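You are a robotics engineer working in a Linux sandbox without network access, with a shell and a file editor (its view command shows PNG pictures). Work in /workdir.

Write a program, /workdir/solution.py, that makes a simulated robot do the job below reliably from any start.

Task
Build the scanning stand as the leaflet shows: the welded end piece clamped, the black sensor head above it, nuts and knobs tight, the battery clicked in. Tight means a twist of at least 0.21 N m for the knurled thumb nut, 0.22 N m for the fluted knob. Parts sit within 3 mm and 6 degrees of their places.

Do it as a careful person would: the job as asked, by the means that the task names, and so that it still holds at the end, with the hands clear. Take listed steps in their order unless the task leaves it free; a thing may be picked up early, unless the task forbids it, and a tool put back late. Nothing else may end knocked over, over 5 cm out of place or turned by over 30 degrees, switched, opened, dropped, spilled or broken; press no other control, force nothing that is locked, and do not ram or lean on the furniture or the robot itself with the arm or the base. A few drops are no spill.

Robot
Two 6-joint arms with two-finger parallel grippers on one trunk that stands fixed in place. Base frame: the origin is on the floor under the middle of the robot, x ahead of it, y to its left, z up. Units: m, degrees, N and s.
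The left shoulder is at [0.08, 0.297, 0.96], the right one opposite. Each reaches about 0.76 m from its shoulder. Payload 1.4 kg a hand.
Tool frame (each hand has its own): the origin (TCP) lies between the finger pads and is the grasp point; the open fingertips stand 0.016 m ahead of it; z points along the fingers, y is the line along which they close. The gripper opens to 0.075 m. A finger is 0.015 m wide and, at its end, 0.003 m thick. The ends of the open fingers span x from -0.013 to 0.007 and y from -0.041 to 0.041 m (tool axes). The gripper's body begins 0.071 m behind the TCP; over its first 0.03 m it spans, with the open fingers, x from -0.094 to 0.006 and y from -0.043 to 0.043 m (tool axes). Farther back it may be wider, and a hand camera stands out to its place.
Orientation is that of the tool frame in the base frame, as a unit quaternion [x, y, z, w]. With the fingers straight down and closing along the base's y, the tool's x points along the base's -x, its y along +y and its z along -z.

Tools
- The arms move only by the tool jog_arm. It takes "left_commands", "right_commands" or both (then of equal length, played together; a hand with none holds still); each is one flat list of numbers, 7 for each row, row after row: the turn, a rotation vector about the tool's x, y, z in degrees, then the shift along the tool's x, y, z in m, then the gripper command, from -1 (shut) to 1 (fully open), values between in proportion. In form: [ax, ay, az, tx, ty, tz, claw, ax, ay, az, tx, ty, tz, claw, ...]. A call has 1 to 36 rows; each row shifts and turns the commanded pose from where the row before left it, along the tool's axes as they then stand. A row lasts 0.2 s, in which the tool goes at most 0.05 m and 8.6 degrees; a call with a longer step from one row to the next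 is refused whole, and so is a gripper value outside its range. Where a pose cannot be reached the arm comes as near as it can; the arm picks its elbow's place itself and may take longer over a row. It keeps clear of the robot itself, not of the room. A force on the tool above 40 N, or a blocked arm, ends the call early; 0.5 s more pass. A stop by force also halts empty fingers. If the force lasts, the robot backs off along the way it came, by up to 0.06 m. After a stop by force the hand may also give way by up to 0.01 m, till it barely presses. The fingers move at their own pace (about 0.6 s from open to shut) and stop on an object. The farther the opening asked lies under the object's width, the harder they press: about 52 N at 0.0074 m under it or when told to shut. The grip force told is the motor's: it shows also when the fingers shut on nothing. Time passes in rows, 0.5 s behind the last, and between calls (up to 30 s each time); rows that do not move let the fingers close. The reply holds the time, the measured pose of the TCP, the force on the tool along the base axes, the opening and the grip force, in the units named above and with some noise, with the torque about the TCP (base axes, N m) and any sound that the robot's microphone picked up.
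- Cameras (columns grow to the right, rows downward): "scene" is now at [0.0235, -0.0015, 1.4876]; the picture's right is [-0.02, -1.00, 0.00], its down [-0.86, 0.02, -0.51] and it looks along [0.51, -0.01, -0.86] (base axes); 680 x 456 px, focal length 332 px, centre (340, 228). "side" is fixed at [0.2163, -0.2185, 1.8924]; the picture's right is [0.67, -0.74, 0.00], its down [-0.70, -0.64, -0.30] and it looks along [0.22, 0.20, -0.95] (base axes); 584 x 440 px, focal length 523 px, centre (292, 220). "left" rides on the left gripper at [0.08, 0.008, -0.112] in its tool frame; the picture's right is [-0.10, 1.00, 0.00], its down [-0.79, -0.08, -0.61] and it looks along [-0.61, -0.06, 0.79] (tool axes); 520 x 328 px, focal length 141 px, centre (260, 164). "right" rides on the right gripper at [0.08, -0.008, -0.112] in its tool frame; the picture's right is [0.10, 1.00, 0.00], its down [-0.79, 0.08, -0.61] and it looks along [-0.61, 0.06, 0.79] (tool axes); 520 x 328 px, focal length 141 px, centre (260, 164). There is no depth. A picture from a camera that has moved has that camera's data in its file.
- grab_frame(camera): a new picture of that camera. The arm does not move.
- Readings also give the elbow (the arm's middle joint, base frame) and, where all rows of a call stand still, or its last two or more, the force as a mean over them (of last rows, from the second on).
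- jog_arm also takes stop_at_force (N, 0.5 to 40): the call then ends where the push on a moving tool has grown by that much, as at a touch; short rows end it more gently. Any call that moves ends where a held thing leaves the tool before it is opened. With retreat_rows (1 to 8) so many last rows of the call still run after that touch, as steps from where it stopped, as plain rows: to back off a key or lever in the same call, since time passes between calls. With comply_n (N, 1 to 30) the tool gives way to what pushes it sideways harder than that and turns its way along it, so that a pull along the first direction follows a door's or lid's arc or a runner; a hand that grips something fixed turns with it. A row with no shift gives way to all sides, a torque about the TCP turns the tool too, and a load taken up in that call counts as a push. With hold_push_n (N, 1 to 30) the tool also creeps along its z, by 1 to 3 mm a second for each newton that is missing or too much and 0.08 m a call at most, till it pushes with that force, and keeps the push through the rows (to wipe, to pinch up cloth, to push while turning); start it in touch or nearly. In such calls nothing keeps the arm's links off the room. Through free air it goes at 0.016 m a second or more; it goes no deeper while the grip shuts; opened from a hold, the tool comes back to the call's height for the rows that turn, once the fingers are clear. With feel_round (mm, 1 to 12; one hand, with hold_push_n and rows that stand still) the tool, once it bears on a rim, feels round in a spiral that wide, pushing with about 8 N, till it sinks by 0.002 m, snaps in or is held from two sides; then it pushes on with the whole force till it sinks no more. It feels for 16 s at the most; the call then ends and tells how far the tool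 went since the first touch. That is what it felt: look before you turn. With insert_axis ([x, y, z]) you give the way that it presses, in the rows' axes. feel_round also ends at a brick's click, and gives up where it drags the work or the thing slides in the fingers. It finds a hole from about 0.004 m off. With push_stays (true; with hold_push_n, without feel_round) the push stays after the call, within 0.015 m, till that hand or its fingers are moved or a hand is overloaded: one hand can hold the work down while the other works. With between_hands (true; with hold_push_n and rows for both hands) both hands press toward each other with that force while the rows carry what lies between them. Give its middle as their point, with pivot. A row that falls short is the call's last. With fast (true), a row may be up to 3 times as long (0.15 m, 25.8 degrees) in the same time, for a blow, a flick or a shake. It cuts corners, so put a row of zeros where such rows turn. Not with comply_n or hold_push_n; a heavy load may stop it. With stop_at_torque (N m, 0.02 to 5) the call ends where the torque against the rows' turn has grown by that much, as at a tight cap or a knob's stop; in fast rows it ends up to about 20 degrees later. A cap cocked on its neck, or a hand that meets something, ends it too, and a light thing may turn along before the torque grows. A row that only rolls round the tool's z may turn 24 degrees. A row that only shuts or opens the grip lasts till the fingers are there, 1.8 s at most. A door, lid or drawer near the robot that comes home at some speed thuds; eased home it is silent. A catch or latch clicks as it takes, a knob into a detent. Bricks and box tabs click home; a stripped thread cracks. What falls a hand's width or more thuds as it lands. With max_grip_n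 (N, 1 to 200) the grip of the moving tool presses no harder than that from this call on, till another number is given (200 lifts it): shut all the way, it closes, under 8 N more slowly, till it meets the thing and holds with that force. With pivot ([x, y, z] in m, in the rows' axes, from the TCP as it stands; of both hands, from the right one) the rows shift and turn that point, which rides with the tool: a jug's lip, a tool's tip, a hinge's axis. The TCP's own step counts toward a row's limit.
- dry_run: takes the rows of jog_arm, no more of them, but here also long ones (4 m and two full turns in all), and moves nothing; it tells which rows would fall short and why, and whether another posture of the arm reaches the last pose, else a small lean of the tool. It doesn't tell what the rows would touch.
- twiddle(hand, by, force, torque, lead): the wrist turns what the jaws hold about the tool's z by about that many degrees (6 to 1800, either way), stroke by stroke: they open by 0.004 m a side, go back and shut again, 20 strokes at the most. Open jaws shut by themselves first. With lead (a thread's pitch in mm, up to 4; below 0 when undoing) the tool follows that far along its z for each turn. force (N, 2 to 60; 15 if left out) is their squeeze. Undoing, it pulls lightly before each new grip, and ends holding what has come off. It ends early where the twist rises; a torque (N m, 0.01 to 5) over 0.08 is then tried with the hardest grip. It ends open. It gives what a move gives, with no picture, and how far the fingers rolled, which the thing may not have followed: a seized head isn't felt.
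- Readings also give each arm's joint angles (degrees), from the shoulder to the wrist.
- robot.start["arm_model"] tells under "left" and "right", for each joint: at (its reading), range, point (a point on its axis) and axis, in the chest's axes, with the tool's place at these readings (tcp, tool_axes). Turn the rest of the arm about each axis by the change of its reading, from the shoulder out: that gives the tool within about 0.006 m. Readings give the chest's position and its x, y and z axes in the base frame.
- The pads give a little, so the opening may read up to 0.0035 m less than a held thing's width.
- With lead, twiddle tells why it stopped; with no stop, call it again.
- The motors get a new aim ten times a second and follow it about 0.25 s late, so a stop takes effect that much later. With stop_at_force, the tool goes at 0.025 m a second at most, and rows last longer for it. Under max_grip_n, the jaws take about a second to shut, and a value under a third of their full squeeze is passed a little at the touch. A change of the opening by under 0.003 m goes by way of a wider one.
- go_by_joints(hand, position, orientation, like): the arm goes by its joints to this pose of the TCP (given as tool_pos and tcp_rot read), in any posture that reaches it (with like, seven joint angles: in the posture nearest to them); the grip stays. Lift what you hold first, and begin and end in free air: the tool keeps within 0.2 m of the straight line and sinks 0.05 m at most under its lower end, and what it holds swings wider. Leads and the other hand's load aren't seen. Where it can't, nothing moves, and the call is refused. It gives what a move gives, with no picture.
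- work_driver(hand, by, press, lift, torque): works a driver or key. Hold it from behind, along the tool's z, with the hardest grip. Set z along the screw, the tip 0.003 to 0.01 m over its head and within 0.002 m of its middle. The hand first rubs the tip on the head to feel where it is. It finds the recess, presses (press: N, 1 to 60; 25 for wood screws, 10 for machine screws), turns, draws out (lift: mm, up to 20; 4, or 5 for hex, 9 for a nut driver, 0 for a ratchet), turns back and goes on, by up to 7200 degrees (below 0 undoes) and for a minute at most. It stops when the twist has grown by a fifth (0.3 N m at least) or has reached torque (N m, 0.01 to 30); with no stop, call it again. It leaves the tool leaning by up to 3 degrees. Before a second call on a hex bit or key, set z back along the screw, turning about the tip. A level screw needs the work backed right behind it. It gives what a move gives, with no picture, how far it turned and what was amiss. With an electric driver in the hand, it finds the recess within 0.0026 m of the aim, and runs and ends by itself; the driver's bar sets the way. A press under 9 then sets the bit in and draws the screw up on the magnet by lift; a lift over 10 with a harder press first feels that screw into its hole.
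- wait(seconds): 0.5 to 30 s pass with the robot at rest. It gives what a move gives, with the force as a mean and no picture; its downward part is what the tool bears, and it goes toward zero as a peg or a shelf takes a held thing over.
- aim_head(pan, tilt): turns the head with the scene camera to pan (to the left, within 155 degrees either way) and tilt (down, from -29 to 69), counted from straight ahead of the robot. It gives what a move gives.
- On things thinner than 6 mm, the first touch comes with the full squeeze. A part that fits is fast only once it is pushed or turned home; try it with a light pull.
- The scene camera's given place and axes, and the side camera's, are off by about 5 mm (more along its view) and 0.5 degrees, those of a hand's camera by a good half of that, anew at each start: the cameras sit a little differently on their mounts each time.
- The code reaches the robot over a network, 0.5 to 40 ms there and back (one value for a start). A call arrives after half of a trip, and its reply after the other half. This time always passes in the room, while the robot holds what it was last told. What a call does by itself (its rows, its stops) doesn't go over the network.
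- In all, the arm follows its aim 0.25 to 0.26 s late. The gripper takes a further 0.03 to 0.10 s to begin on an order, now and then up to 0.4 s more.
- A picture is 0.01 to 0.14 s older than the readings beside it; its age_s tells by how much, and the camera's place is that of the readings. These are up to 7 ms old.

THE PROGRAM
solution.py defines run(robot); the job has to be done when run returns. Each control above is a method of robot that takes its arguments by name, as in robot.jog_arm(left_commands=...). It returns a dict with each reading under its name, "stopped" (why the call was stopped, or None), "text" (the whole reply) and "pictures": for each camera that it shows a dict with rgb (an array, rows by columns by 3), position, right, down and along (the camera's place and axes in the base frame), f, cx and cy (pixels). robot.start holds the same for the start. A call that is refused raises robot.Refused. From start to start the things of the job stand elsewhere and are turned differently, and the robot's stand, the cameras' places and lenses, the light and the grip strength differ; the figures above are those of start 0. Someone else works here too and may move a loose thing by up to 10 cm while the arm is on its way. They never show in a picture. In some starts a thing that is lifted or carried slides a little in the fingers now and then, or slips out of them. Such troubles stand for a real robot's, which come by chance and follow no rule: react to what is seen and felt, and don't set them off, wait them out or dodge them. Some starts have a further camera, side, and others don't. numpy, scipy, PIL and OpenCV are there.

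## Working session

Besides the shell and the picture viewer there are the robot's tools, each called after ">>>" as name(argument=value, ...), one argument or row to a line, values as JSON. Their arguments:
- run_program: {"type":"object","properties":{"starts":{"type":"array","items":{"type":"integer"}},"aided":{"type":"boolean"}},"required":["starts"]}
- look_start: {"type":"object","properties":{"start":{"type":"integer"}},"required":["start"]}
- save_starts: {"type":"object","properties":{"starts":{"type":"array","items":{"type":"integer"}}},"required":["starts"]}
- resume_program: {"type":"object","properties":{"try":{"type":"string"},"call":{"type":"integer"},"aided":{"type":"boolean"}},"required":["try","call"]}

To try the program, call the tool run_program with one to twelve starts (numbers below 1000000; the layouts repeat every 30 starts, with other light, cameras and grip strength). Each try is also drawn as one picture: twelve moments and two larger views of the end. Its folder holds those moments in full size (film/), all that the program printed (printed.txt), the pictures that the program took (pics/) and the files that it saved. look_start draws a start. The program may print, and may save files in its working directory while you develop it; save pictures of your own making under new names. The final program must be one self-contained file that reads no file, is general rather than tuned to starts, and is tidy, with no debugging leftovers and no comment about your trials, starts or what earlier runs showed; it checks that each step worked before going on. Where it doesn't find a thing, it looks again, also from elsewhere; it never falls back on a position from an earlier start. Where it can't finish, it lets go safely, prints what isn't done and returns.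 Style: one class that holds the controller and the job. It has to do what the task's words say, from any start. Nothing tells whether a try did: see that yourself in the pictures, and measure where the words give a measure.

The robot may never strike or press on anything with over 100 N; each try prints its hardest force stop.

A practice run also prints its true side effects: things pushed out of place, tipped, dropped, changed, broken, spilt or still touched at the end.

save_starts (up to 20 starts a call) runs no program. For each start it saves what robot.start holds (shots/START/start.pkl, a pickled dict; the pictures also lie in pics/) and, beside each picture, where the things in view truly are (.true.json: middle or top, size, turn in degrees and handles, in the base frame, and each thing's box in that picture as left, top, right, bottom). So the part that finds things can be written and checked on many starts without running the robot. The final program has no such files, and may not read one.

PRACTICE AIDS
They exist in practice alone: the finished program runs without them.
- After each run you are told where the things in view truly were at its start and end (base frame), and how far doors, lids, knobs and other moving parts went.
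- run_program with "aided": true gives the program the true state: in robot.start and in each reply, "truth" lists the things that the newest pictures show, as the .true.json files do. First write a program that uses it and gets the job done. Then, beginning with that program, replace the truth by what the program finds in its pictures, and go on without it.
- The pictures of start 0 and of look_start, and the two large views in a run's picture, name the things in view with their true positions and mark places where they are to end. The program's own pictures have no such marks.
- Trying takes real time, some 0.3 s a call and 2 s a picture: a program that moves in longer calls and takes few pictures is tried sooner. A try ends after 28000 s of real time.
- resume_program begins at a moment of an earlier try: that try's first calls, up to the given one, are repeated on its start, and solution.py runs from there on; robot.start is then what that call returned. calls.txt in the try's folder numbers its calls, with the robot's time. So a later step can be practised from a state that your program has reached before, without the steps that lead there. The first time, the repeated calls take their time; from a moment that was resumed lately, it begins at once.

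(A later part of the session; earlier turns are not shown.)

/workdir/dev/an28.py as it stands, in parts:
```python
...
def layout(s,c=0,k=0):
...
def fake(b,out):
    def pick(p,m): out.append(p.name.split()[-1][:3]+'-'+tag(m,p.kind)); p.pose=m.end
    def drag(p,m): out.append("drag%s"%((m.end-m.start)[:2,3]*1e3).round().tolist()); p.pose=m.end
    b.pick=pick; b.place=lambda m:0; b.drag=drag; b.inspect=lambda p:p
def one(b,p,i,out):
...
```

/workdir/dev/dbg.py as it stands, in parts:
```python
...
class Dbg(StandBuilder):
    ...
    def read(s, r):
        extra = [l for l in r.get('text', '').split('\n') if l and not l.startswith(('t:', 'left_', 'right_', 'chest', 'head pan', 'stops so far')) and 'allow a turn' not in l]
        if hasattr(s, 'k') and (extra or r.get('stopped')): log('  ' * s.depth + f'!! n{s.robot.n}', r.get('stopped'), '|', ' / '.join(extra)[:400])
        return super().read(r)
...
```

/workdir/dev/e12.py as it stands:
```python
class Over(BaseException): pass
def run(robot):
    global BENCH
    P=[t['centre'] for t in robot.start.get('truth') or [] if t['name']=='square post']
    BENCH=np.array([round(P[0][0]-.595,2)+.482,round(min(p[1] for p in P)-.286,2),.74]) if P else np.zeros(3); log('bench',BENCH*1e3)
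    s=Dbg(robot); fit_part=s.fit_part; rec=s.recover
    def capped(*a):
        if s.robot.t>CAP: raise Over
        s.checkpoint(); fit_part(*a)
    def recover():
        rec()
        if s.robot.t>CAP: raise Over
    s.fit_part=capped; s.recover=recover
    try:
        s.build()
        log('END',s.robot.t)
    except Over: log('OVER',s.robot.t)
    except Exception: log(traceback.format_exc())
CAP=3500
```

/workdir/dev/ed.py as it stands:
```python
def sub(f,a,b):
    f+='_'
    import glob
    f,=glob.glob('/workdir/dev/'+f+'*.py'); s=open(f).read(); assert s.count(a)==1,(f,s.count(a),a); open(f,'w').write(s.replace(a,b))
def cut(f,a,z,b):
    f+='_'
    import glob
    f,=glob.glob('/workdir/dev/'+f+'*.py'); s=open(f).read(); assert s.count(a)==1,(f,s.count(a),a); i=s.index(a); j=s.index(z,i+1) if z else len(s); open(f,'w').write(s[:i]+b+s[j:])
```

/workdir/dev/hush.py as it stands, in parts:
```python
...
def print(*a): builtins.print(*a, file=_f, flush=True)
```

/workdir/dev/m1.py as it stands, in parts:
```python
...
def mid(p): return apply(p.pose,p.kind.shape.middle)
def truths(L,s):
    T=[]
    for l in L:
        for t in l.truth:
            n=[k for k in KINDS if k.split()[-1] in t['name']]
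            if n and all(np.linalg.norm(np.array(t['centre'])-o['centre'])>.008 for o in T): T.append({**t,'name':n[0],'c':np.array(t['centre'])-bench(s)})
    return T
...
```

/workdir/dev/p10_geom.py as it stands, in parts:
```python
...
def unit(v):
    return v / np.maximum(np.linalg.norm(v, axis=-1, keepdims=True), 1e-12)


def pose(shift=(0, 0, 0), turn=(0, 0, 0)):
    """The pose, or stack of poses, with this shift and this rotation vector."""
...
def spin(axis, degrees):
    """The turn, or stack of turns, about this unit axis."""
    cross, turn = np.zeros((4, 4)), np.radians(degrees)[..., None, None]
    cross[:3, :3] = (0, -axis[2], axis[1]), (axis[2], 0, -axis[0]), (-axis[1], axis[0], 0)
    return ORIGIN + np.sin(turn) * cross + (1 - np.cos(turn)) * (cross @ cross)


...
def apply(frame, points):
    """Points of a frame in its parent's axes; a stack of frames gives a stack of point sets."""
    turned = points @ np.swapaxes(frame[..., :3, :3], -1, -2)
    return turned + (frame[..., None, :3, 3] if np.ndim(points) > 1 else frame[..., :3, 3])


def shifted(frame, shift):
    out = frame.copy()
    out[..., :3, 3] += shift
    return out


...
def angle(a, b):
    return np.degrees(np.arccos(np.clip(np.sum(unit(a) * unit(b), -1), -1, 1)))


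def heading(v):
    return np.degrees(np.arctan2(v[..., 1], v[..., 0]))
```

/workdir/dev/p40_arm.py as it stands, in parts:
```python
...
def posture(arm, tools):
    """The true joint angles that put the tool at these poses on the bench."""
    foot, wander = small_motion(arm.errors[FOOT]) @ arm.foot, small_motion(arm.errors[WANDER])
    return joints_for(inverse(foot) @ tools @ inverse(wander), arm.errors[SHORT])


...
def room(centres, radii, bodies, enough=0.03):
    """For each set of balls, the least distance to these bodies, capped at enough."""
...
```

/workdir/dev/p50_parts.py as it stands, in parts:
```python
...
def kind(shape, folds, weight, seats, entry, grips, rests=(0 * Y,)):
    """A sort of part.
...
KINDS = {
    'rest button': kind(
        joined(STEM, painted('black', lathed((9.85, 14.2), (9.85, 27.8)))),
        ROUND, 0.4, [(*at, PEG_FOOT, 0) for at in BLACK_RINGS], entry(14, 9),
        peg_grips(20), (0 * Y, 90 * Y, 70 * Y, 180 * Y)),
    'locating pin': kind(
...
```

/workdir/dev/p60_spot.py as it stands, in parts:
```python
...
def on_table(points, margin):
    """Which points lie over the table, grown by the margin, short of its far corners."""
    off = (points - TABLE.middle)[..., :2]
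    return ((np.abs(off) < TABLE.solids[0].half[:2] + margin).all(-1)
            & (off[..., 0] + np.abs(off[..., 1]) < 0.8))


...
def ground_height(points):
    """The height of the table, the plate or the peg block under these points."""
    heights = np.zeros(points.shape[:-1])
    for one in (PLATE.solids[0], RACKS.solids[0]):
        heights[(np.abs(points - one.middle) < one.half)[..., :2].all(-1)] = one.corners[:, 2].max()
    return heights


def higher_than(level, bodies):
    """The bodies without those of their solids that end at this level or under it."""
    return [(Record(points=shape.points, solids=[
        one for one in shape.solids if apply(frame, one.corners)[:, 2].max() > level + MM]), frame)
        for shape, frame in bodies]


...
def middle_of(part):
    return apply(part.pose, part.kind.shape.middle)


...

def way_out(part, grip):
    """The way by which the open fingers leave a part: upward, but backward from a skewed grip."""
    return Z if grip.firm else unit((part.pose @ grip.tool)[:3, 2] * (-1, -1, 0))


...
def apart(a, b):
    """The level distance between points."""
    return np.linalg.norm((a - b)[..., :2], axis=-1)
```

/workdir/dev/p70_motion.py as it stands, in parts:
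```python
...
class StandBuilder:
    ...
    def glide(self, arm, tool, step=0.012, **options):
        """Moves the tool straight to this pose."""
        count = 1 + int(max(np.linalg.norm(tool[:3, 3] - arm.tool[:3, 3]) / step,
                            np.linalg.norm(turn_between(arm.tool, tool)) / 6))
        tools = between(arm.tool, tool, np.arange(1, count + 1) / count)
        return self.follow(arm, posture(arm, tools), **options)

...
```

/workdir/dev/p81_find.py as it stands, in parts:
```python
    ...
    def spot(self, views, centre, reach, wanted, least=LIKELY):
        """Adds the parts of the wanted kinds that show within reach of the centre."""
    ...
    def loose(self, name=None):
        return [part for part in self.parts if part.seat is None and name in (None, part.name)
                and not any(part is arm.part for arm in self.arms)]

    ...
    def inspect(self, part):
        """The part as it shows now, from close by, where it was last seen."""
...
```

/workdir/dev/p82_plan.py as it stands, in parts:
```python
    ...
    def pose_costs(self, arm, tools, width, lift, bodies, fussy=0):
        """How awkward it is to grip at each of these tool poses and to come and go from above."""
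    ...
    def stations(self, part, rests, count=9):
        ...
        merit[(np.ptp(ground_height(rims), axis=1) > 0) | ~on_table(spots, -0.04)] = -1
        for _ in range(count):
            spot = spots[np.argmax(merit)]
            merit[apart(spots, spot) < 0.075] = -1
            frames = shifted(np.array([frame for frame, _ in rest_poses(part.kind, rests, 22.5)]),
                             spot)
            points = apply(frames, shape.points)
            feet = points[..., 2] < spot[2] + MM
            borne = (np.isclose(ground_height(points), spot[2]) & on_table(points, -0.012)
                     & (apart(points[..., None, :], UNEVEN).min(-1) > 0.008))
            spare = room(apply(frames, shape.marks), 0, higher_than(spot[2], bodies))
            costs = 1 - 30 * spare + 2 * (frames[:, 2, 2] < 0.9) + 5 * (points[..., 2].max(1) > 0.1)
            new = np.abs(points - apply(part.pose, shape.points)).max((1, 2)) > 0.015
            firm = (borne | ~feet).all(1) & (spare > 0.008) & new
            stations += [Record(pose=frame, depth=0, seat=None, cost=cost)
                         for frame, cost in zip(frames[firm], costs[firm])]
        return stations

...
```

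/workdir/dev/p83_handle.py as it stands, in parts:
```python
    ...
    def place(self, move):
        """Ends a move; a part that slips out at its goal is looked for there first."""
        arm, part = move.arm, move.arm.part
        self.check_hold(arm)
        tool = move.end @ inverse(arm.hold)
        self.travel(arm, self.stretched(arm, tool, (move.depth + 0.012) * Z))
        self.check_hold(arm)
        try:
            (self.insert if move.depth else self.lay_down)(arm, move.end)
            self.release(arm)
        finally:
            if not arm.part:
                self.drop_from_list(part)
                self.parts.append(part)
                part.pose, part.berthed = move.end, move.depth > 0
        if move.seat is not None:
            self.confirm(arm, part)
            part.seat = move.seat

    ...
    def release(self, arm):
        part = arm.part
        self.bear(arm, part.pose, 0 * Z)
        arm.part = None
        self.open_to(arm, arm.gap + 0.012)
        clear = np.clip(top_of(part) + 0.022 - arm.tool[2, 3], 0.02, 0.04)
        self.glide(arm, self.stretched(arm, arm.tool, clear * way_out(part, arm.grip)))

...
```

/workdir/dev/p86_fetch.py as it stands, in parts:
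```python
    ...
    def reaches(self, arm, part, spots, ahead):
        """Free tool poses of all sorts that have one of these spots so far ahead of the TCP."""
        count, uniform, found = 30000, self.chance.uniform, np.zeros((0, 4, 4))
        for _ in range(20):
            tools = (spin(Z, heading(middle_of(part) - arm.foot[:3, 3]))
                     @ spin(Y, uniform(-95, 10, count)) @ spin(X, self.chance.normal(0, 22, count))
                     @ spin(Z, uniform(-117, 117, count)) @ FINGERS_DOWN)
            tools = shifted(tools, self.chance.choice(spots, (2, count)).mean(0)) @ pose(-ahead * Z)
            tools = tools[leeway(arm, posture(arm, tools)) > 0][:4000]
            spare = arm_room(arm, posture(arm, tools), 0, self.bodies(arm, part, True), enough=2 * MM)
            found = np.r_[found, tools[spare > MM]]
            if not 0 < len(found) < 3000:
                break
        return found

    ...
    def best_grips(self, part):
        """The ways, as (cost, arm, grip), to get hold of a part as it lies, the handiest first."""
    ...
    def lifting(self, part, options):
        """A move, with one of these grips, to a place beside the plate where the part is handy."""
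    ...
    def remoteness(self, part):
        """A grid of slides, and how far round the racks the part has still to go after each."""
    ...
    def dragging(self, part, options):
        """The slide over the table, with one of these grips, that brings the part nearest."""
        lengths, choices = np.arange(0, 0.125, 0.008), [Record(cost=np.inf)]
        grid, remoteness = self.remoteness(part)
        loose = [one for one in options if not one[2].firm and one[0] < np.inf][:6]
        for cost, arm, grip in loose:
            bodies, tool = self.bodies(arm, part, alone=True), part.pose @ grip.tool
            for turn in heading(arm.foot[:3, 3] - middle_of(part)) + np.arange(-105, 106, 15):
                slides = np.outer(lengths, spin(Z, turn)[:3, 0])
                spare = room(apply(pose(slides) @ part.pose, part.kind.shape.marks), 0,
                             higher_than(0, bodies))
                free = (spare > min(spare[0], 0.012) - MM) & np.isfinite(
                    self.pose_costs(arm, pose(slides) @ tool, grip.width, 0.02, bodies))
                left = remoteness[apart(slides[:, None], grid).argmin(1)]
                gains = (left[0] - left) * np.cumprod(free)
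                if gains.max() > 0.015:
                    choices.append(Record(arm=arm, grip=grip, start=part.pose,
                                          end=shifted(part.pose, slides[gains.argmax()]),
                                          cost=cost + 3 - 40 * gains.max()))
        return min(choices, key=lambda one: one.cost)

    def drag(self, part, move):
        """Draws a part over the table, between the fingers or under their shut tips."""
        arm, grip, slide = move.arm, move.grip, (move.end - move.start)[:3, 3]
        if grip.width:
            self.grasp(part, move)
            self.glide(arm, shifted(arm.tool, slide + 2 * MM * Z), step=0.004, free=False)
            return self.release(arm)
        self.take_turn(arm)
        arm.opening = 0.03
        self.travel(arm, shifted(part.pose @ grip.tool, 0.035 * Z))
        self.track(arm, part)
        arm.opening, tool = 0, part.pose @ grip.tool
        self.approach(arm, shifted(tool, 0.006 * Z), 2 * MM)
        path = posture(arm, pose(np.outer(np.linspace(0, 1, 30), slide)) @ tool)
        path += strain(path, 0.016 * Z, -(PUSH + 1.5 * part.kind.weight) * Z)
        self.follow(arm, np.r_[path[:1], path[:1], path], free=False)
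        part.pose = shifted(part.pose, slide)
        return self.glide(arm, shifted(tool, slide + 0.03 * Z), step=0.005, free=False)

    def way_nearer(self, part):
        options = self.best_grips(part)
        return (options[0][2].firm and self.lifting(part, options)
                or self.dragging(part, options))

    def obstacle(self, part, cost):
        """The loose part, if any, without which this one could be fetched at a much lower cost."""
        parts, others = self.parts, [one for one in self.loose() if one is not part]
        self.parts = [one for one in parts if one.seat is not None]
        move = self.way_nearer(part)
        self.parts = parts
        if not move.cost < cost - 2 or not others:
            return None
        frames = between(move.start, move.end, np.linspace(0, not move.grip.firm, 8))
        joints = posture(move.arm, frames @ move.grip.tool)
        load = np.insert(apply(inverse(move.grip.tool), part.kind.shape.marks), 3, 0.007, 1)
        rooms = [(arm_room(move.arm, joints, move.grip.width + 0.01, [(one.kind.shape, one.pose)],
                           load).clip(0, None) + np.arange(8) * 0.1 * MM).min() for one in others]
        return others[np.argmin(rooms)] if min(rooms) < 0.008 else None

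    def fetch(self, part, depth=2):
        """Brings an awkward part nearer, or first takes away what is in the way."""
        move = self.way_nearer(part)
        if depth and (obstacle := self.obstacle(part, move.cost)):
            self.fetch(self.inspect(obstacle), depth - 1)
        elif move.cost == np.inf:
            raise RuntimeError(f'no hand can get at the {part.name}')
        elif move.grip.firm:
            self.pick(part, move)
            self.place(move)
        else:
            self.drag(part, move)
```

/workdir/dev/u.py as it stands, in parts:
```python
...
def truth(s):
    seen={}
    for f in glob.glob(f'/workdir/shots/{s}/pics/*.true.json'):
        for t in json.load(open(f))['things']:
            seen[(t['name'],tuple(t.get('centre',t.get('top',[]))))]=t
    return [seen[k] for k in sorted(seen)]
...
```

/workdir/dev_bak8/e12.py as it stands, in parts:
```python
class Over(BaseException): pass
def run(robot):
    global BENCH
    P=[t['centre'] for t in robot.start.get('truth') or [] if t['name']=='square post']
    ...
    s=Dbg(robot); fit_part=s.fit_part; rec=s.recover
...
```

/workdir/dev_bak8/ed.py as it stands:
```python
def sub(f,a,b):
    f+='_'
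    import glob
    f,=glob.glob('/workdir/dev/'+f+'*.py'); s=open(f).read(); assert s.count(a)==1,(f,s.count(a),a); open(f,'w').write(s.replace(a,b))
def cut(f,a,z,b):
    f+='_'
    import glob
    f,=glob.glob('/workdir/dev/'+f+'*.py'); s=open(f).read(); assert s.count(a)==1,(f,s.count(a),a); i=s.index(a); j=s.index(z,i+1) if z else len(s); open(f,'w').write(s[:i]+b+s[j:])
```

```bash
cd /workdir/dev; ls -d /workdir/*/ | head; ls /workdir/tries 2>/dev/null | tail -20; cat lg.sh; cat an28.py; cat build.sh; cat st.py
```

```text
/workdir/__pycache__/
/workdir/dev/
/workdir/dev_bak5/
/workdir/dev_bak6/
/workdir/dev_bak7/
/workdir/dev_bak8/
/workdir/pics/
/workdir/runs/
/workdir/shots/
/workdir/start0/
# lg.sh RUN from to [exclude]
sed -n "/$2/,/$3/p" /workdir/runs/$1/out.txt | grep -v "${4:-^$}" | sed "/^Traceback/,\$d" | grep -v "^  File\|^ *[~^][~^]\|weight\|inspect ->\|plan ->" | sed 's/\.0\b//g; s/\([^ ]\)  */\1 /g; s/\[ /[/g; s/-0\([] ]\)/0\1/g' | cut -c1-${W:-170}
from m1 import *
LAY=pickle.load(open('lay.pkl','rb'))
def layout(s,c=0,k=0):
    b=ideal(s,c,k); b.fixtures[3]=(LEAFLET,LAY[s%30][0])
    for t in truths([Record(truth=u.truth(s%30))],s):
        K=KINDS[t['name']]; F=pose(t['c'],(t['yaw']+180*('clamp' in t['name']))*Z)@spin(Y,t['tilt'])@pose(-K.shape.middle); b.parts.append(Record(name=t['name'],kind=K,pose=F,seat=None))
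        low=apply(F,K.shape.points)[:,2].min()
        if abs(low)<.003 or low<0: F[2,3]-=low
    if s>=30:
        r=np.random.default_rng(s)
        for a in b.arms: a.errors[OFFSET]=r.normal(size=6)*(.4,.4,.4,0,1.5,0)+r.choice(SIDES,6)*r.uniform(.5,1,6)*(0,0,0,3,0,5); a.errors[SHORT]=r.uniform(.001,.006); b.locate(a)
    return b
def tag(st,K):
    return st.arm.name[0]+('' if any(st.grip is g for g in K.grips) else f'<c{st.grip.cost:.1f} roll{90-angle((st.start@st.grip.tool)[:3,1],Z):.0f} b{posture(st.arm,st.start@st.grip.tool)[2]-STRAIGHT:.0f}>')
def fake(b,out):
    def pick(p,m): out.append(p.name.split()[-1][:3]+'-'+tag(m,p.kind)); p.pose=m.end
    def drag(p,m): out.append("drag%s"%((m.end-m.start)[:2,3]*1e3).round().tolist()); p.pose=m.end
    b.pick=pick; b.place=lambda m:0; b.drag=drag; b.inspect=lambda p:p
def one(b,p,i,out):
    K=p.kind; goal=Record(pose=shifted(K.seats[i],K.thread*Z),depth=K.depth,seat=i,cost=0)
    if b.handiness(p,goal.pose)>99: return out.append('XSEAT '+p.name)
    for k in range(12):
        st=b.plan(p,goal)
        try: b.pick(p,st) if st else b.fetch(p)
        except RuntimeError as e: return out.append('X%s %s'%((mid(p)*1e3).round().tolist(),str(e)[-9:]))
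        if st and st.seat is not None: return
    out.append('XLOOP')
if __name__=='__main__':
  for s in map(int,sys.argv[1:]):
    b=layout(s,0,.003); out=[]; t0=time.time(); fake(b,out)
    for p in b.loose():
        if b.threatened(p):
            out.append('EARLY')
            try: b.fetch(p)
            except RuntimeError: out.append('X '+p.name)
    for n,K in KINDS.items():
        for i,F in enumerate(K.seats):
            if not b.loose(n): b.parts.append(Record(name=n,kind=K,pose=F,seat=i)); continue
            p=min(b.loose(n),key=lambda p:apart(mid(p),F[:3,3])); k=len(out); one(b,p,i,out)
            if len(out)<=k+2 and all(len(o)==5 for o in out[k:]): del out[k:]
            p.pose,p.seat=F,i
    print(s,f'{time.time()-t0:.0f}s',*out,flush=True)
cd /workdir/dev; if [ -z "$1" ]; then cat p[0-9]*.py > ../solution.py; else cat p[0-9]*.py dbg.py "$@" > ../solution.py; fi; python3 -m py_compile ../solution.py
import sys,glob,re
for f in sorted(sum([glob.glob(f'/workdir/runs/{r}*/out.txt') for r in sys.argv[1:]],[]),key=lambda f:(f.split('_')[0],int(re.search(r'start(\d+)',f)[1]))):
    out=[];last=None;t=0;hooks=0
    for l in open(f):
        m=re.search(r' n\d+ t(\d+)',l)
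        if m: t=m[1]
        m=re.match(r'fit_part n\d+ t(\d+) (.*)',l)
        if m and m[2]!=last: last=m[2]; w=last.split(); out.append(f'{w[-2][:3]}{w[-1]}@{m[1]}')
        if re.match(r'\s*insert n',l): hooks=0
        if re.match(r'\s*hook n',l):
            hooks+=1
            if hooks>1: out.append('+')
        m=re.match(r'\s*(survey|fetch|drag|put_down|let_go) n',l)
        if m: out.append(m[1][:4].upper())
        m=re.match(r'\s*RAISED (\w+) (\w+)\((.*)\)',l)
        if m: out.append(f'<{t} {m[1]}: {m[3][1:60].replace("the ","")}>')
        if l.startswith(('OVER','END','Traceback')): out.append(l.strip())
        m=re.search(r'!! n(\d+) (.*?) \| (.*)',l)
        if m and ('leant' in l or 'heard' in l or 'stop' in m[2]): out.append(f'!{(m[3] if m[2]=="None" else m[2])[:34]}')
    print(f.split('/')[3],' '.join(out))
```

```bash
cd /workdir/dev; grep -n "drag\|measured rest\|RAISED" ../runs/031_start36/out.txt | cut -c1-220 | head -30; grep -n "drag\|measured strap" ../runs/031_start30/out.txt | cut -c1-220 | head; cat /tmp/o1.txt /tmp/o2.txt | tail -22 | cut -c1-200 | grep "^47\|^5[4-9]"; python3 - <<'E'
from m1 import *
for s,n in ((6,'rest button'),(15,'knurled thumb nut'),(0,'strap clamp'),(16,'black sensor head'),(26,'black sensor head')):
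    print(s,[( (t['c']*1e3).round().tolist(),t['yaw'],t['tilt']) for t in truths([Record(truth=u.truth(s))],s) if t['name']==n])
E
```

```text
24:    measured rest button [ -2.2 235.2  -0.6  -0.1  -1.3   0.2] 3.0 true-mine [-0.4 -0.3  0.7] yaw 153.0
60:    measured rest button [294.8 293.5   0.2   0.7  -1.5   6.1] 2.8 true-mine [-0.4 -0.3 -0.1] yaw -60.0
64:    dragging -> left grip[ -6.1   7.3  34.9 -70.5 107.7 -81.2] -> [287.2 357.1   0.2   0.7  -1.5   6.1] seat 0 c8.0 q[   7.3   91.8  -53.9 -104.6  -30.6   85.0]
65:    dragging -> left grip[ -5.8   4.5  37.9 112.0  64.2  43.5] -> [183.3 249.0   0.2   0.7  -1.5   6.1] seat 0 c2.3 q[ -18.4   60.3    4.2 -121.9    2.9  -97.8]
94:    measured rest button [294.7 293.6  -0.3   0.6  -1.1  -5.5] 2.8 true-mine [-0.4 -0.5  0.4] yaw -60.0
98:    dragging -> left grip[ -6.5   2.4  38.0 104.1  81.6  50.7] -> [231.2 286.1  -0.3   0.6  -1.1  -5.5] seat 0 c4.7 q[ -13.9   66.4  -11.2 -111.8    2.2  -97.0]
99:    dragging -> left grip[-7.2  1.7 37.1 84.7 93.1 46.5] -> [183.3 249.1  -0.3   0.6  -1.1  -5.5] seat 0 c2.3 q[ -20.5   61.6    1.6 -123.4   10.7  -76.2]
125:    measured rest button [295.1 292.3  -0.2  -0.1  -1.0   3.2] 2.8 true-mine [-0.8  0.7  0.3] yaw -60.0
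129:    dragging -> left grip[ -6.4   1.9  37.6 106.3  72.4  46.6] -> [235.6 268.6  -0.2  -0.1  -1.0   3.2] seat 0 c4.6 q[ -15.6   68.3  -13.6 -113.0    3.2  -94.4]
130:    dragging -> left grip[ -6.0   3.1  37.8 109.6  66.8  43.1] -> [183.6 247.9  -0.2  -0.1  -1.0   3.2] seat 0 c2.3 q[ -17.9   60.2    4.4 -122.3    0.3  -96.3]
159:    measured rest button [295.3 292.8  -0.3   0.6  -1.2   0.8] 2.8 true-mine [-1.0  0.4  0.4] yaw -60.0
163:    dragging -> left grip[ -5.9   4.3  37.9 107.3  70.3  41.2] -> [201.1 367.1  -0.3   0.6  -1.2   0.8] seat 0 c2.8 q[  -2.5   59.2    5.3 -120.6  -14.1 -103.1]
164:    dragging -> left grip[-6.9  0.5 37.6 99.0 85.1 52.6] -> [183.8 248.3  -0.3   0.6  -1.2   0.8] seat 0 c2.3 q[ -22.5   63.2   -2.2 -117.9   17.5  -85.2]
165:    drag n195 t456 rest button left grip[ -5.9   4.3  37.9 107.3  70.3  41.2] -> [201.1 367.1  -0.3   0.6  -1.2   0.8] seat 0 c2.8 q[  -2.5   59.2    5.3 -120.6  -14.1 -103.1]
171:    RAISED inspect LookupError('the rest button is not where it was') 
178:    measured rest button [ 300.0  292.3   10.0 -116.1   22.0  115.0] 2.3 true-mine [-0.1 -0.4  0.2] yaw -112.0
182:    dragging -> left grip[ -15.1   -2.7   20.7 -115.6   92.3  -26.2] -> [ 224.3  351.4   10.0 -116.1   22.0  115.0] seat 0 c3.1 q[   0.5   62.6   -5.5 -107.9  -28.3  -94.2]
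183:    dragging -> left grip[-16.3   2.6  19.8  74.1 118.7  14.9] -> [ 205.4  366.1   10.0 -116.1   22.0  115.0] seat 0 c2.4 q[   4.3   61.1    0.4 -111.3  -10.0  103.3]
184:    drag n217 t503 rest button left grip[ -15.1   -2.7   20.7 -115.6   92.3  -26.2] -> [ 224.3  351.4   10.0 -116.1   22.0  115.0] seat 0 c3.1 q[   0.5   62.6   -5.5 -107.9  -28.3  -94.2]
190:    RAISED inspect LookupError('the rest button is not where it was') 
197:    measured rest button [ 261.5  323.3    8.9  104.6   37.5 -104.3] 2.4 true-mine [-0.8  0.5  1.1] yaw 129.0
202:    dragging -> left grip[-16.8  -3.0  18.8 119.6  94.0  77.3] -> [ 165.7  395.5    8.9  104.6   37.5 -104.3] seat 0 c2.1 q[   2.6   52.8    8.2 -104.1    2.5   93.4]
219:    measured rest button [-179.6 -223.1   10.0  -91.7   50.2   93.1] 2.4 true-mine [ 0.1  0.3 -0.2] yaw 32.0
261:    measured rest button [-192.9  489.2    0.9    1.0   -0.9   -1.5] 2.9 true-mine [-0.9  0.1 -0.8] yaw -98.0
426:    dragging -> left grip[ -9.1   1.9  41.7 141.3 -60.6  11.6] -> [109.1 215.6  -6.3 -18.7  16.4  94.4] seat 0 c2.7 q[ -20.3   48.9    6.5  -90.4   -7.8 -102.4]
686:    RAISED screw RuntimeError('the knurled thumb nut is not on its stud') 
697:      RAISED inspect LookupError('the knurled thumb nut is not where it was') 
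713:      RAISED inspect LookupError('the knurled thumb nut is not where it was') 
732:    RAISED survey LookupError('a knurled thumb nut is nowhere to be seen') 
743:      RAISED inspect LookupError('the knurled thumb nut is not where it was') 
366:    measured strap clamp [-18.7 375.6   0.6   0.2  -0.2  89.9] 2.8 true-mine [-0.3 -0.5 -0.1] yaw -90.0
389:    measured strap clamp [ -0.2 233.5  -6.3  17.9  16.3 -88.2] 2.8 true-mine [-0.6 -0.5 -0.3] yaw 91.0
412:    measured strap clamp [ -12.6  240.6   -5.9   25.6   11.0 -132.8] 2.5 true-mine [ 0.1 -0.9 -0.6] yaw 46.0
435:    measured strap clamp [ -31.9 -246.6   -6.0   17.0   16.8  -89.4] 2.8 true-mine [-0.0 -0.4 -0.5] yaw 89.0
480:    measured strap clamp [ 300.0  316.9   -6.1   23.6   12.3 -122.6] 2.6 true-mine [-1.2  0.2 -0.5] yaw 55.0
484:    dragging -> R
485:    dragging -> left grip[ -7.6  -6.7  37.9 -48.9 149.2  73.1] -> [ 213.3  399.9   -6.1   23.6   12.3 -122.6] seat 0 c2.4 q[   9.3   62.1   -0.7 -116.4  -15.0  -99.4]
514:    measured strap clamp [ 299.8  316.8   -5.3   23.9   12.2 -122.5] 2.6 true-mine [-0.9  0.3 -1.2] yaw 55.0
518:    dragging -> left grip[ -7.1  -6.6  37.9 -49.7 150.6  74.6] -> [ 238.2  279.4   -5.3   23.9   12.2 -122.5] seat 0 c4.3 q[  -5.5   65.9   -7.4 -116.2   -1.1  -91.7]
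519:    dragging -> left grip[  -5.0   -4.8   39.0 -122.5  -56.9    0.8] -> [ 213.1  399.8   -5.3   23.9   12.2 -122.5] seat 0 c2.4 q[  14.6   63.7   -3.8 -116.1   -6.8   86.3]
54 70s but-l<c2.1 roll-0 b30> but-l
6 [([-194.0, 489.0, 14.0], -98.0, 0), ([-3.0, 235.0, 14.0], 153.0, 0), ([294.0, 293.0, 14.0], -60.0, 0)]
15 [([10.0, 487.0, 8.0], 25.0, 0), ([258.0, 289.0, 8.0], 29.0, 0)]
0 [([-19.0, 375.0, 14.0], -90.0, 0), ([297.0, 312.0, 6.0], 55.0, 21)]
16 [([316.0, -332.0, 40.0], 32.0, 0)]
26 [([328.0, -279.0, 40.0], 135.0, 0)]
```

```bash
cd /workdir/dev; pkill -f an28.py; cat > /tmp/e.py <<'E'
from ed import *
sub('p86','''        loose = [one for one in options if not one[2].firm and one[0] < np.inf][:6]
        for cost, arm, grip in loose:
            bodies, tool = self.bodies(arm, part, alone=True), part.pose @ grip.tool
            for turn in heading(arm.foot[:3, 3] - middle_of(part)) + np.arange(-105, 106, 15):
                slides = np.outer(lengths, spin(Z, turn)[:3, 0])
''','''        loose = [one for one in options if not one[2].firm and one[0] < np.inf][:6]
        top_face = max(np.r_[part.pose[:3, :3].T, -part.pose[:3, :3].T], key=lambda axis: axis[2])
        for cost, arm, grip in loose:
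            bodies, tool = self.bodies(arm, part, alone=True), part.pose @ grip.tool
            turns = heading(arm.foot[:3, 3] - middle_of(part)) + np.arange(-105, 106, 15)
            ways = spin(Z, turns)[:, :3, 0]
            for way in ways if grip.width else ways[ways @ top_face < 0.12]:
                slides = np.outer(lengths, way)
''')
sub('p86','''that brings the part nearest."""''','''that brings the part nearest.

        Fingertips that only press are not drawn down a slope.
        """''')
sub('p86','''        return self.glide(arm, shifted(tool, slide + 0.03 * Z)''','''        self.glide(arm, shifted(tool, slide + 0.03 * Z)''')
sub('p86','''            return self.release(arm)
''','''            self.release(arm)
            return
''')
sub('p82','''            borne = (np.isclose(ground_height(points), spot[2]) & on_table(points, -0.012)
''','''            tall = points[..., 2].max(1) > 0.1
            borne = (np.isclose(ground_height(points), spot[2]) & on_table(points, -0.012)
''')
sub('p82','''5 * (points[..., 2].max(1) > 0.1)''','''5 * tall''')
sub('p82','''& (spare > 0.008) & new
''','''& (spare > 0.008) & new & (~tall | on_table(spot, -0.12))
''')
E
PYTHONPATH=. python3 /tmp/e.py; grep -n "def on_table" -A6 p60_spot.py; sed -i 's/CAP=3500/CAP=4000/' e12.py; sh build.sh e12.py; cat /tmp/o1.txt /tmp/o2.txt | cut -c1-200 | grep "^47\|^5[4-9]"; export OMP_NUM_THREADS=1; timeout 400 python3 an28.py 30
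```

```text
51:def on_table(points, margin):
52-    """Which points lie over the table, grown by the margin, short of its far corners."""
53-    off = (points - TABLE.middle)[..., :2]
54-    return ((np.abs(off) < TABLE.solids[0].half[:2] + margin).all(-1)
55-            & (off[..., 0] + np.abs(off[..., 1]) < 0.8))
56-
57-
54 70s but-l<c2.1 roll-0 b30> but-l
30 69s pos-l pos-l drag[-63.0, 61.0] X[234.0, 373.0, 7.0] rap clamp
```

```bash
cd /workdir/dev; export OMP_NUM_THREADS=1; sed -n 519,560p ../runs/031_start30/out.txt | grep "drag\|measured\|plan ->\|lifting" | cut -c1-200; cat > an66.py <<'E'
from an28 import *
b=layout(30,0,.003); out=[]; fake(b,out)
for n in list(KINDS)[:3]:
    for i,F in enumerate(KINDS[n].seats):
        p=b.loose(n)[0]; p.pose,p.seat=F,i
c=sorted(b.loose('strap clamp'),key=lambda p:p.pose[0,3]); c[0].pose,c[0].seat=KINDS['strap clamp'].seats[0],0
p=c[1]
for k,q in enumerate(b.loose('square post')): q.pose=KINDS['square post'].seats[k]
for sh in ((0,0,0),(-.063,.061,0)):
    p.pose=shifted(p.pose,np.array(sh))
    o=b.best_grips(p); print(mid(p),[(round(c,1),g.firm,g.width) for c,a,g in o[:8]])
    m=b.dragging(p,o); print(m.cost, m.cost<99 and (m.end-m.start)[:3,3]); print(b.lifting(p,o))
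print([(q.name,(mid(q)*1e3).round()) for q in b.loose()])
E
timeout 500 python3 an66.py
```

```text
    dragging -> left grip[  -5.0   -4.8   39.0 -122.5  -56.9    0.8] -> [ 213.1  399.8   -5.3   23.9   12.2 -122.5] seat 0 c2.4 q[  14.6   63.7   -3.8 -116.1   -6.8   86.3]
    drag n595 t977 strap clamp left grip[ -7.1  -6.6  37.9 -49.7 150.6  74.6] -> [ 238.2  279.4   -5.3   23.9   12.2 -122.5] seat 0 c4.3 q[  -5.5   65.9   -7.4 -116.2   -1.1  -91.7]
    measured strap clamp [ 299.0  322.2   -5.0   22.1   12.0 -124.0] 2.6 true-mine [ 0.7 -0.3 -1.6] yaw 55.0
    lifting -> left grip[   3.5   -6.0   32.5 -146.2   -9.5   37.7] -> [  96.9  449.2   -0.0    0.0   -0.0 -157.5] seat None c4.1 q[ 26.1  56.0 -10.4 -75.5 -27.3  11.6]
    dragging -> left grip[ -8.2  -8.0  37.9 -41.5 151.2  73.1] -> [ 196.9  259.1   -5.0   22.1   12.0 -124.0] seat 0 c2.2 q[  -6.2   58.4    5.9 -118.4   -5.8  -95.0]
    measured strap clamp [  96.2  450.3   -5.6   29.4    5.8 -155.5] 2.8 true-mine [-0.6 -0.5 -1.0] yaw 22.0
[ 0.30  0.31  0.01] [(np.float64(15.7), False, 0), (np.float64(15.7), False, 0), (np.float64(15.7), False, 0), (np.float64(15.7), False, 0), (np.float64(15.7), False, 0), (np.float64(15.8), False, 0), (np.float64(15.8), False, 0), (np.float64(15.8), False, 0)]
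14.380063058075073 [-0.10  0.05  0.00]
None
[ 0.23  0.37  0.01] [(np.float64(15.3), False, 0), (np.float64(15.3), False, 0), (np.float64(15.3), False, 0), (np.float64(15.4), False, 0), (np.float64(15.4), False, 0), (np.float64(15.4), False, 0), (np.float64(15.4), False, 0), (np.float64(15.4), False, 0)]
inf False
None
[('black sensor head', array([-149.00, -239.00,   40.00])), ('knurled thumb nut', array([-161.00,  444.00,    8.00])), ('knurled thumb nut', array([ 219.00,  436.00,    8.00])), ('reference target', array([-174.00,  289.00,   28.00])), ('reference target', array([  33.00,  303.00,   28.00])), ('sensor bridge', array([-156.00,    0.00,   22.00])), ('square post', array([   0.00, -148.00,  109.00])), ('square post', array([   0.00,  148.00,  109.00])), ('strap clamp', array([ 234.00,  373.00,    7.00]))]
```

```bash
cd /workdir/dev; export OMP_NUM_THREADS=1; python3 - <<'E'
s=open('an66.py').read()
s=s[:s.index('for sh in')]+'''
p.pose=shifted(p.pose,np.array((-.063,.061,0))); part=p
o=b.best_grips(p); lengths=np.arange(0,.125,.008); grid,rem=b.remoteness(p)
top_face = max(np.r_[part.pose[:3, :3].T, -part.pose[:3, :3].T], key=lambda axis: axis[2])
for cost,arm,grip in o[:2]:
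    bodies, tool = b.bodies(arm, part, alone=True), part.pose @ grip.tool
    print(posture(arm,tool))
    for turn in range(105,200,15):
        way=spin(Z,turn)[:3,0]; slides=np.outer(lengths,way)
        spare = room(apply(pose(slides) @ part.pose, part.kind.shape.marks), 0,higher_than(0, bodies))
        pc=b.pose_costs(arm, pose(slides) @ tool, grip.width, 0.02, bodies)
        left = rem[apart(slides[:, None], grid).argmin(1)]
        print(turn,round(way@top_face,2),(spare*1e3).round().astype(int).tolist(),''.join('01'[int(x)] for x in np.isfinite(pc)),(left*1e3).round().astype(int).tolist()[::3])
'''
open('an67.py','w').write(s)
E
timeout 500 python3 an67.py
```

```text
[ 10.18  68.99 -32.84 -77.58   0.18  84.63]
105 -0.23 [26, 19, 12, 5, 0, -2, -4, -4, -3, -5, -5, -2, 0, 8, 14, 21] 1111111111111111 [284, 275, 256, 253, 234, 240]
120 -0.15 [26, 18, 10, 2, -4, -4, -4, -5, -5, -5, 0, 7, 14, 21, 28, 30] 1111111111111111 [284, 262, 246, 227, 211, 198]
135 -0.06 [26, 18, 10, 3, -2, -4, -2, -5, -5, -2, 6, 14, 21, 29, 30, 30] 1111111111111111 [284, 265, 233, 217, 201, 169]
150 0.03 [26, 19, 12, 7, 3, 3, 4, 5, 6, 10, 15, 22, 26, 28, 30, 30] 1111111111111111 [284, 255, 236, 207, 191, 162]
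165 0.12 [26, 20, 15, 12, 12, 13, 16, 18, 18, 11, 6, 4, 2, 3, 5, 7] 1111111111111111 [284, 262, 236, 252, 292, 273]
180 0.21 [26, 22, 19, 19, 20, 23, 27, 24, 16, 8, 1, -4, -4, -7, -9, -11] 1111111111111111 [284, 262, 249, 366, 483, 507]
195 0.27 [26, 24, 24, 25, 28, 30, 30, 26, 18, 11, 3, -1, -4, -7, -8, -8] 1111111111111000 [284, 262, 262, 286, 509, 686]
[ 10.51  68.33 -30.32 -79.95  -0.95  89.69]
105 -0.23 [26, 19, 12, 5, 0, -2, -4, -4, -3, -5, -5, -2, 0, 8, 14, 21] 1111111111111111 [284, 275, 256, 253, 234, 240]
120 -0.15 [26, 18, 10, 2, -4, -4, -4, -5, -5, -5, 0, 7, 14, 21, 28, 30] 1111111111111111 [284, 262, 246, 227, 211, 198]
135 -0.06 [26, 18, 10, 3, -2, -4, -2, -5, -5, -2, 6, 14, 21, 29, 30, 30] 1111111111111111 [284, 265, 233, 217, 201, 169]
150 0.03 [26, 19, 12, 7, 3, 3, 4, 5, 6, 10, 15, 22, 26, 28, 30, 30] 1111111111111111 [284, 255, 236, 207, 191, 162]
165 0.12 [26, 20, 15, 12, 12, 13, 16, 18, 18, 11, 6, 4, 2, 3, 5, 7] 1111111111111111 [284, 262, 236, 252, 292, 273]
180 0.21 [26, 22, 19, 19, 20, 23, 27, 24, 16, 8, 1, -4, -4, -7, -9, -11] 1111111111111111 [284, 262, 249, 366, 483, 507]
195 0.27 [26, 24, 24, 25, 28, 30, 30, 26, 18, 11, 3, -1, -4, -7, -8, -8] 1111111111111000 [284, 262, 262, 286, 509, 686]
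```

```bash
cd /workdir/dev; cat > /tmp/e.py <<'E'
from ed import *
sub('p86','''    def obstacle(self, part, cost):
        """The loose part, if any, without which this one could be fetched at a much lower cost."""
        parts, others = self.parts, [one for one in self.loose() if one is not part]
        self.parts = [one for one in parts if one.seat is not None]
''','''    def obstacle(self, part, cost, others):
        """The other part, if any, without which this one could be fetched at a much lower cost."""
        parts = self.parts
        self.parts = [one for one in parts if not any(one is other for other in others)]
''')
sub('p86','''    def fetch(self, part, depth=2):
        """Brings an awkward part nearer, or first takes away what is in the way."""
        move = self.way_nearer(part)
        if depth and (obstacle := self.obstacle(part, move.cost)):
            self.fetch(self.inspect(obstacle), depth - 1)
''','''    def fetch(self, part, *waiting):
        """Brings an awkward part nearer, or first takes away what is in the way."""
        move, waiting = self.way_nearer(part), [middle_of(part), *waiting]
        others = [one for one in self.loose() if apart(middle_of(one), waiting).min() > 0.012]
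        if len(waiting) < 3 and (obstacle := self.obstacle(part, move.cost, others)):
            self.fetch(self.inspect(obstacle), *waiting)
''')
sub('p86','ways @ top_face < 0.12','ways @ top_face < 0.14')
E
PYTHONPATH=. python3 /tmp/e.py; grep -n "def apart" -A4 p10_geom.py; sh build.sh e12.py; export OMP_NUM_THREADS=1
nohup python3 an28.py 30 60 90 120 150 36 66 96 126 47 77 107 > /tmp/o1.txt 2>&1 &
nohup python3 an28.py 45 75 105 135 56 86 116 46 76 106 55 57 > /tmp/o2.txt 2>&1 &
sleep 100; cat /tmp/o1.txt /tmp/o2.txt
```

```text
30 98s pos-l pos-l drag[-63.0, 61.0] X[234.0, 373.0, 7.0] rap clamp
```

```bash
cd /workdir/dev; pkill -f an28.py; grep -n "def apart" -A4 p*.py; export OMP_NUM_THREADS=1; python3 - <<'E'
s=open('an66.py').read()
s=s[:s.index('for sh in')]+'''
p.pose=shifted(p.pose,np.array((-.063,.061,0))); part=p
others=[q for q in b.loose() if q is not p]
o=b.obstacle(p,np.inf,others); print(o and (o.name,mid(o)))
if o:
    m=b.way_nearer(o); print(m.cost, m.cost<99 and m.grip.firm)
'''
open('an67.py','w').write(s)
E
timeout 500 python3 an67.py
```

```text
p60_spot.py:212:def apart(a, b):
p60_spot.py-213-    """The level distance between points."""
p60_spot.py-214-    return np.linalg.norm((a - b)[..., :2], axis=-1)
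p60_spot.py-215-
p60_spot.py-216-
('knurled thumb nut', array([ 0.22,  0.44,  0.01]))
1.1151540931766801 True
```

```bash
cd /workdir/dev; export OMP_NUM_THREADS=1; cat > an68.py <<'E'
import an28,sys
from an28 import *
def wrap(n):
    f=getattr(StandBuilder,n)
    def g(s,part,*a):
        r=f(s,part,*a)
        print(n,part.name,(mid(part)*1e3).round(),'->',r and (getattr(r,'name',None) and (r.name,(mid(r)*1e3).round()) or (round(r.cost,1), r.cost<99 and (r.end[:3,3]*1e3).round())),flush=True); return r
    setattr(StandBuilder,n,g)
wrap('obstacle'); wrap('way_nearer')
exec(open('an28.py').read().split("if __name__=='__main__':")[1].replace('\n  ','\n'))
E
timeout 500 python3 an68.py 30
```

```text
way_nearer strap clamp [ 297.00  312.00    7.00] -> (inf, False)
way_nearer strap clamp [ 297.00  312.00    7.00] -> (np.float64(13.9), array([214.00, 399.00,  -6.00]))
obstacle strap clamp [ 297.00  312.00    7.00] -> ('square post', array([ 113.00,  286.00,   90.00]))
way_nearer square post [ 113.00  286.00   90.00] -> (np.float64(0.1), array([  74.00,  511.00,    0.00]))
way_nearer square post [ 113.00  286.00   90.00] -> (np.float64(0.1), array([   5.00,  251.00,    0.00]))
obstacle square post [ 113.00  286.00   90.00] -> None
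way_nearer strap clamp [ 297.00  312.00    7.00] -> (np.float64(17.3), array([261.00, 326.00,  -6.00]))
way_nearer strap clamp [ 297.00  312.00    7.00] -> (np.float64(13.9), array([214.00, 399.00,  -6.00]))
obstacle strap clamp [ 297.00  312.00    7.00] -> ('square post', array([ 113.00,  350.00,   90.00]))
way_nearer square post [ 113.00  350.00   90.00] -> (np.float64(0.1), array([-20.00, 476.00,   0.00]))
way_nearer square post [ 113.00  350.00   90.00] -> (np.float64(0.1), array([-97.00, 514.00,   0.00]))
obstacle square post [ 113.00  350.00   90.00] -> None
way_nearer strap clamp [ 297.00  312.00    7.00] -> (np.float64(15.2), array([237.00, 377.00,  -6.00]))
way_nearer strap clamp [ 297.00  312.00    7.00] -> (np.float64(13.9), array([214.00, 399.00,  -6.00]))
obstacle strap clamp [ 297.00  312.00    7.00] -> None
way_nearer strap clamp [ 234.00  373.00    7.00] -> (inf, False)
way_nearer strap clamp [ 234.00  373.00    7.00] -> (np.float64(3.4), array([-171.00,  153.00,   -0.00]))
obstacle strap clamp [ 234.00  373.00    7.00] -> None
30 73s pos-l pos-l drag[-63.0, 61.0] X[234.0, 373.0, 7.0] rap clamp
```

```bash
cd /workdir/dev; export OMP_NUM_THREADS=1; grep -n "def angle" -A4 p10_geom.py; grep -n "def unit" -A3 p10_geom.py; grep -n "def way_out" -A8 p*.py; cat > /tmp/e.py <<'E'
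from ed import *
sub('p86','''            tools = shifted(tools, self.chance.choice(spots, (2, count)).mean(0)) @ pose(-ahead * Z)
''','''            tools = pose(turn=squaring(tools, part) * uniform(0.4, 1.2, (count, 1)).clip(0, 1)) @ tools
            tools = shifted(tools, self.chance.choice(spots, (2, count)).mean(0)) @ pose(-ahead * Z)
''')
sub('p60','''def way_out(''','''def squaring(tools, part):
    """The least turns that make the fingers, at these tool poses, close square to a part."""
    across = tools[:, :3, 1]
    shares = across @ part.pose[:3, :3]
    kept = (1, 1, 0) if part.kind.round else np.eye(3)[np.abs(shares).argmax(1)]
    square = (shares * kept) @ part.pose[:3, :3].T
    return unit(np.cross(across, square)) * angle(across, square)[:, None]


def way_out(''')
E
PYTHONPATH=. python3 /tmp/e.py; timeout 500 python3 an68.py 30
```

```text
86:def angle(a, b):
87-    return np.degrees(np.arccos(np.clip(np.sum(unit(a) * unit(b), -1), -1, 1)))
88-
89-
90-def heading(v):
23:def unit(v):
24-    return v / np.maximum(np.linalg.norm(v, axis=-1, keepdims=True), 1e-12)
25-
26-
p60_spot.py:202:def way_out(part, grip):
p60_spot.py-203-    """The way by which the open fingers leave a part: upward, but backward from a skewed grip."""
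p60_spot.py-204-    return Z if grip.firm else unit((part.pose @ grip.tool)[:3, 2] * (-1, -1, 0))
p60_spot.py-205-
p60_spot.py-206-
p60_spot.py-207-def offset(part, frame):
p60_spot.py-208-    """How far the part's tip is from where it would be at this pose."""
p60_spot.py-209-    return apply(part.pose, part.kind.tip) - apply(frame, part.kind.tip)
p60_spot.py-210-
way_nearer strap clamp [ 297.00  312.00    7.00] -> (inf, False)
way_nearer strap clamp [ 297.00  312.00    7.00] -> (np.float64(14.1), array([214.00, 399.00,  -6.00]))
obstacle strap clamp [ 297.00  312.00    7.00] -> ('square post', array([ 113.00,  286.00,   90.00]))
way_nearer square post [ 113.00  286.00   90.00] -> (np.float64(0.1), array([-15.00, 237.00,   0.00]))
way_nearer square post [ 113.00  286.00   90.00] -> (np.float64(0.1), array([-89.00, 517.00,   0.00]))
obstacle square post [ 113.00  286.00   90.00] -> None
way_nearer strap clamp [ 297.00  312.00    7.00] -> (np.float64(17.4), array([261.00, 326.00,  -6.00]))
way_nearer strap clamp [ 297.00  312.00    7.00] -> (np.float64(14.1), array([214.00, 399.00,  -6.00]))
obstacle strap clamp [ 297.00  312.00    7.00] -> ('square post', array([ 113.00,  350.00,   90.00]))
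way_nearer square post [ 113.00  350.00   90.00] -> (np.float64(0.1), array([  38.00,  512.00,    0.00]))
way_nearer square post [ 113.00  350.00   90.00] -> (np.float64(0.1), array([  74.00,  510.00,    0.00]))
obstacle square post [ 113.00  350.00   90.00] -> None
way_nearer strap clamp [ 297.00  312.00    7.00] -> (np.float64(14.5), array([202.00, 370.00,  -6.00]))
way_nearer strap clamp [ 297.00  312.00    7.00] -> (np.float64(14.1), array([214.00, 399.00,  -6.00]))
obstacle strap clamp [ 297.00  312.00    7.00] -> None
way_nearer strap clamp [ 199.00  366.00    7.00] -> (np.float64(2.8), array([-98.00, 489.00,  -0.00]))
way_nearer strap clamp [ 199.00  366.00    7.00] -> (np.float64(13.3), array([108.00, 446.00,  -6.00]))
obstacle strap clamp [ 199.00  366.00    7.00] -> None
30 134s cla-l cla-l cla-r pos-l pos-l drag[-98.0, 54.0] cla-l<c1.4 roll-0 b31> cla-l
```

```bash
cd /workdir/dev; sh build.sh e12.py; export OMP_NUM_THREADS=1
nohup python3 an28.py 60 90 120 150 66 96 126 47 77 107 55 57 59 51 > /tmp/o1.txt 2>&1 &
nohup python3 an28.py 75 105 135 56 86 116 76 106 64 65 67 78 79 82 83 > /tmp/o2.txt 2>&1 &
```

```text
(no output)
```

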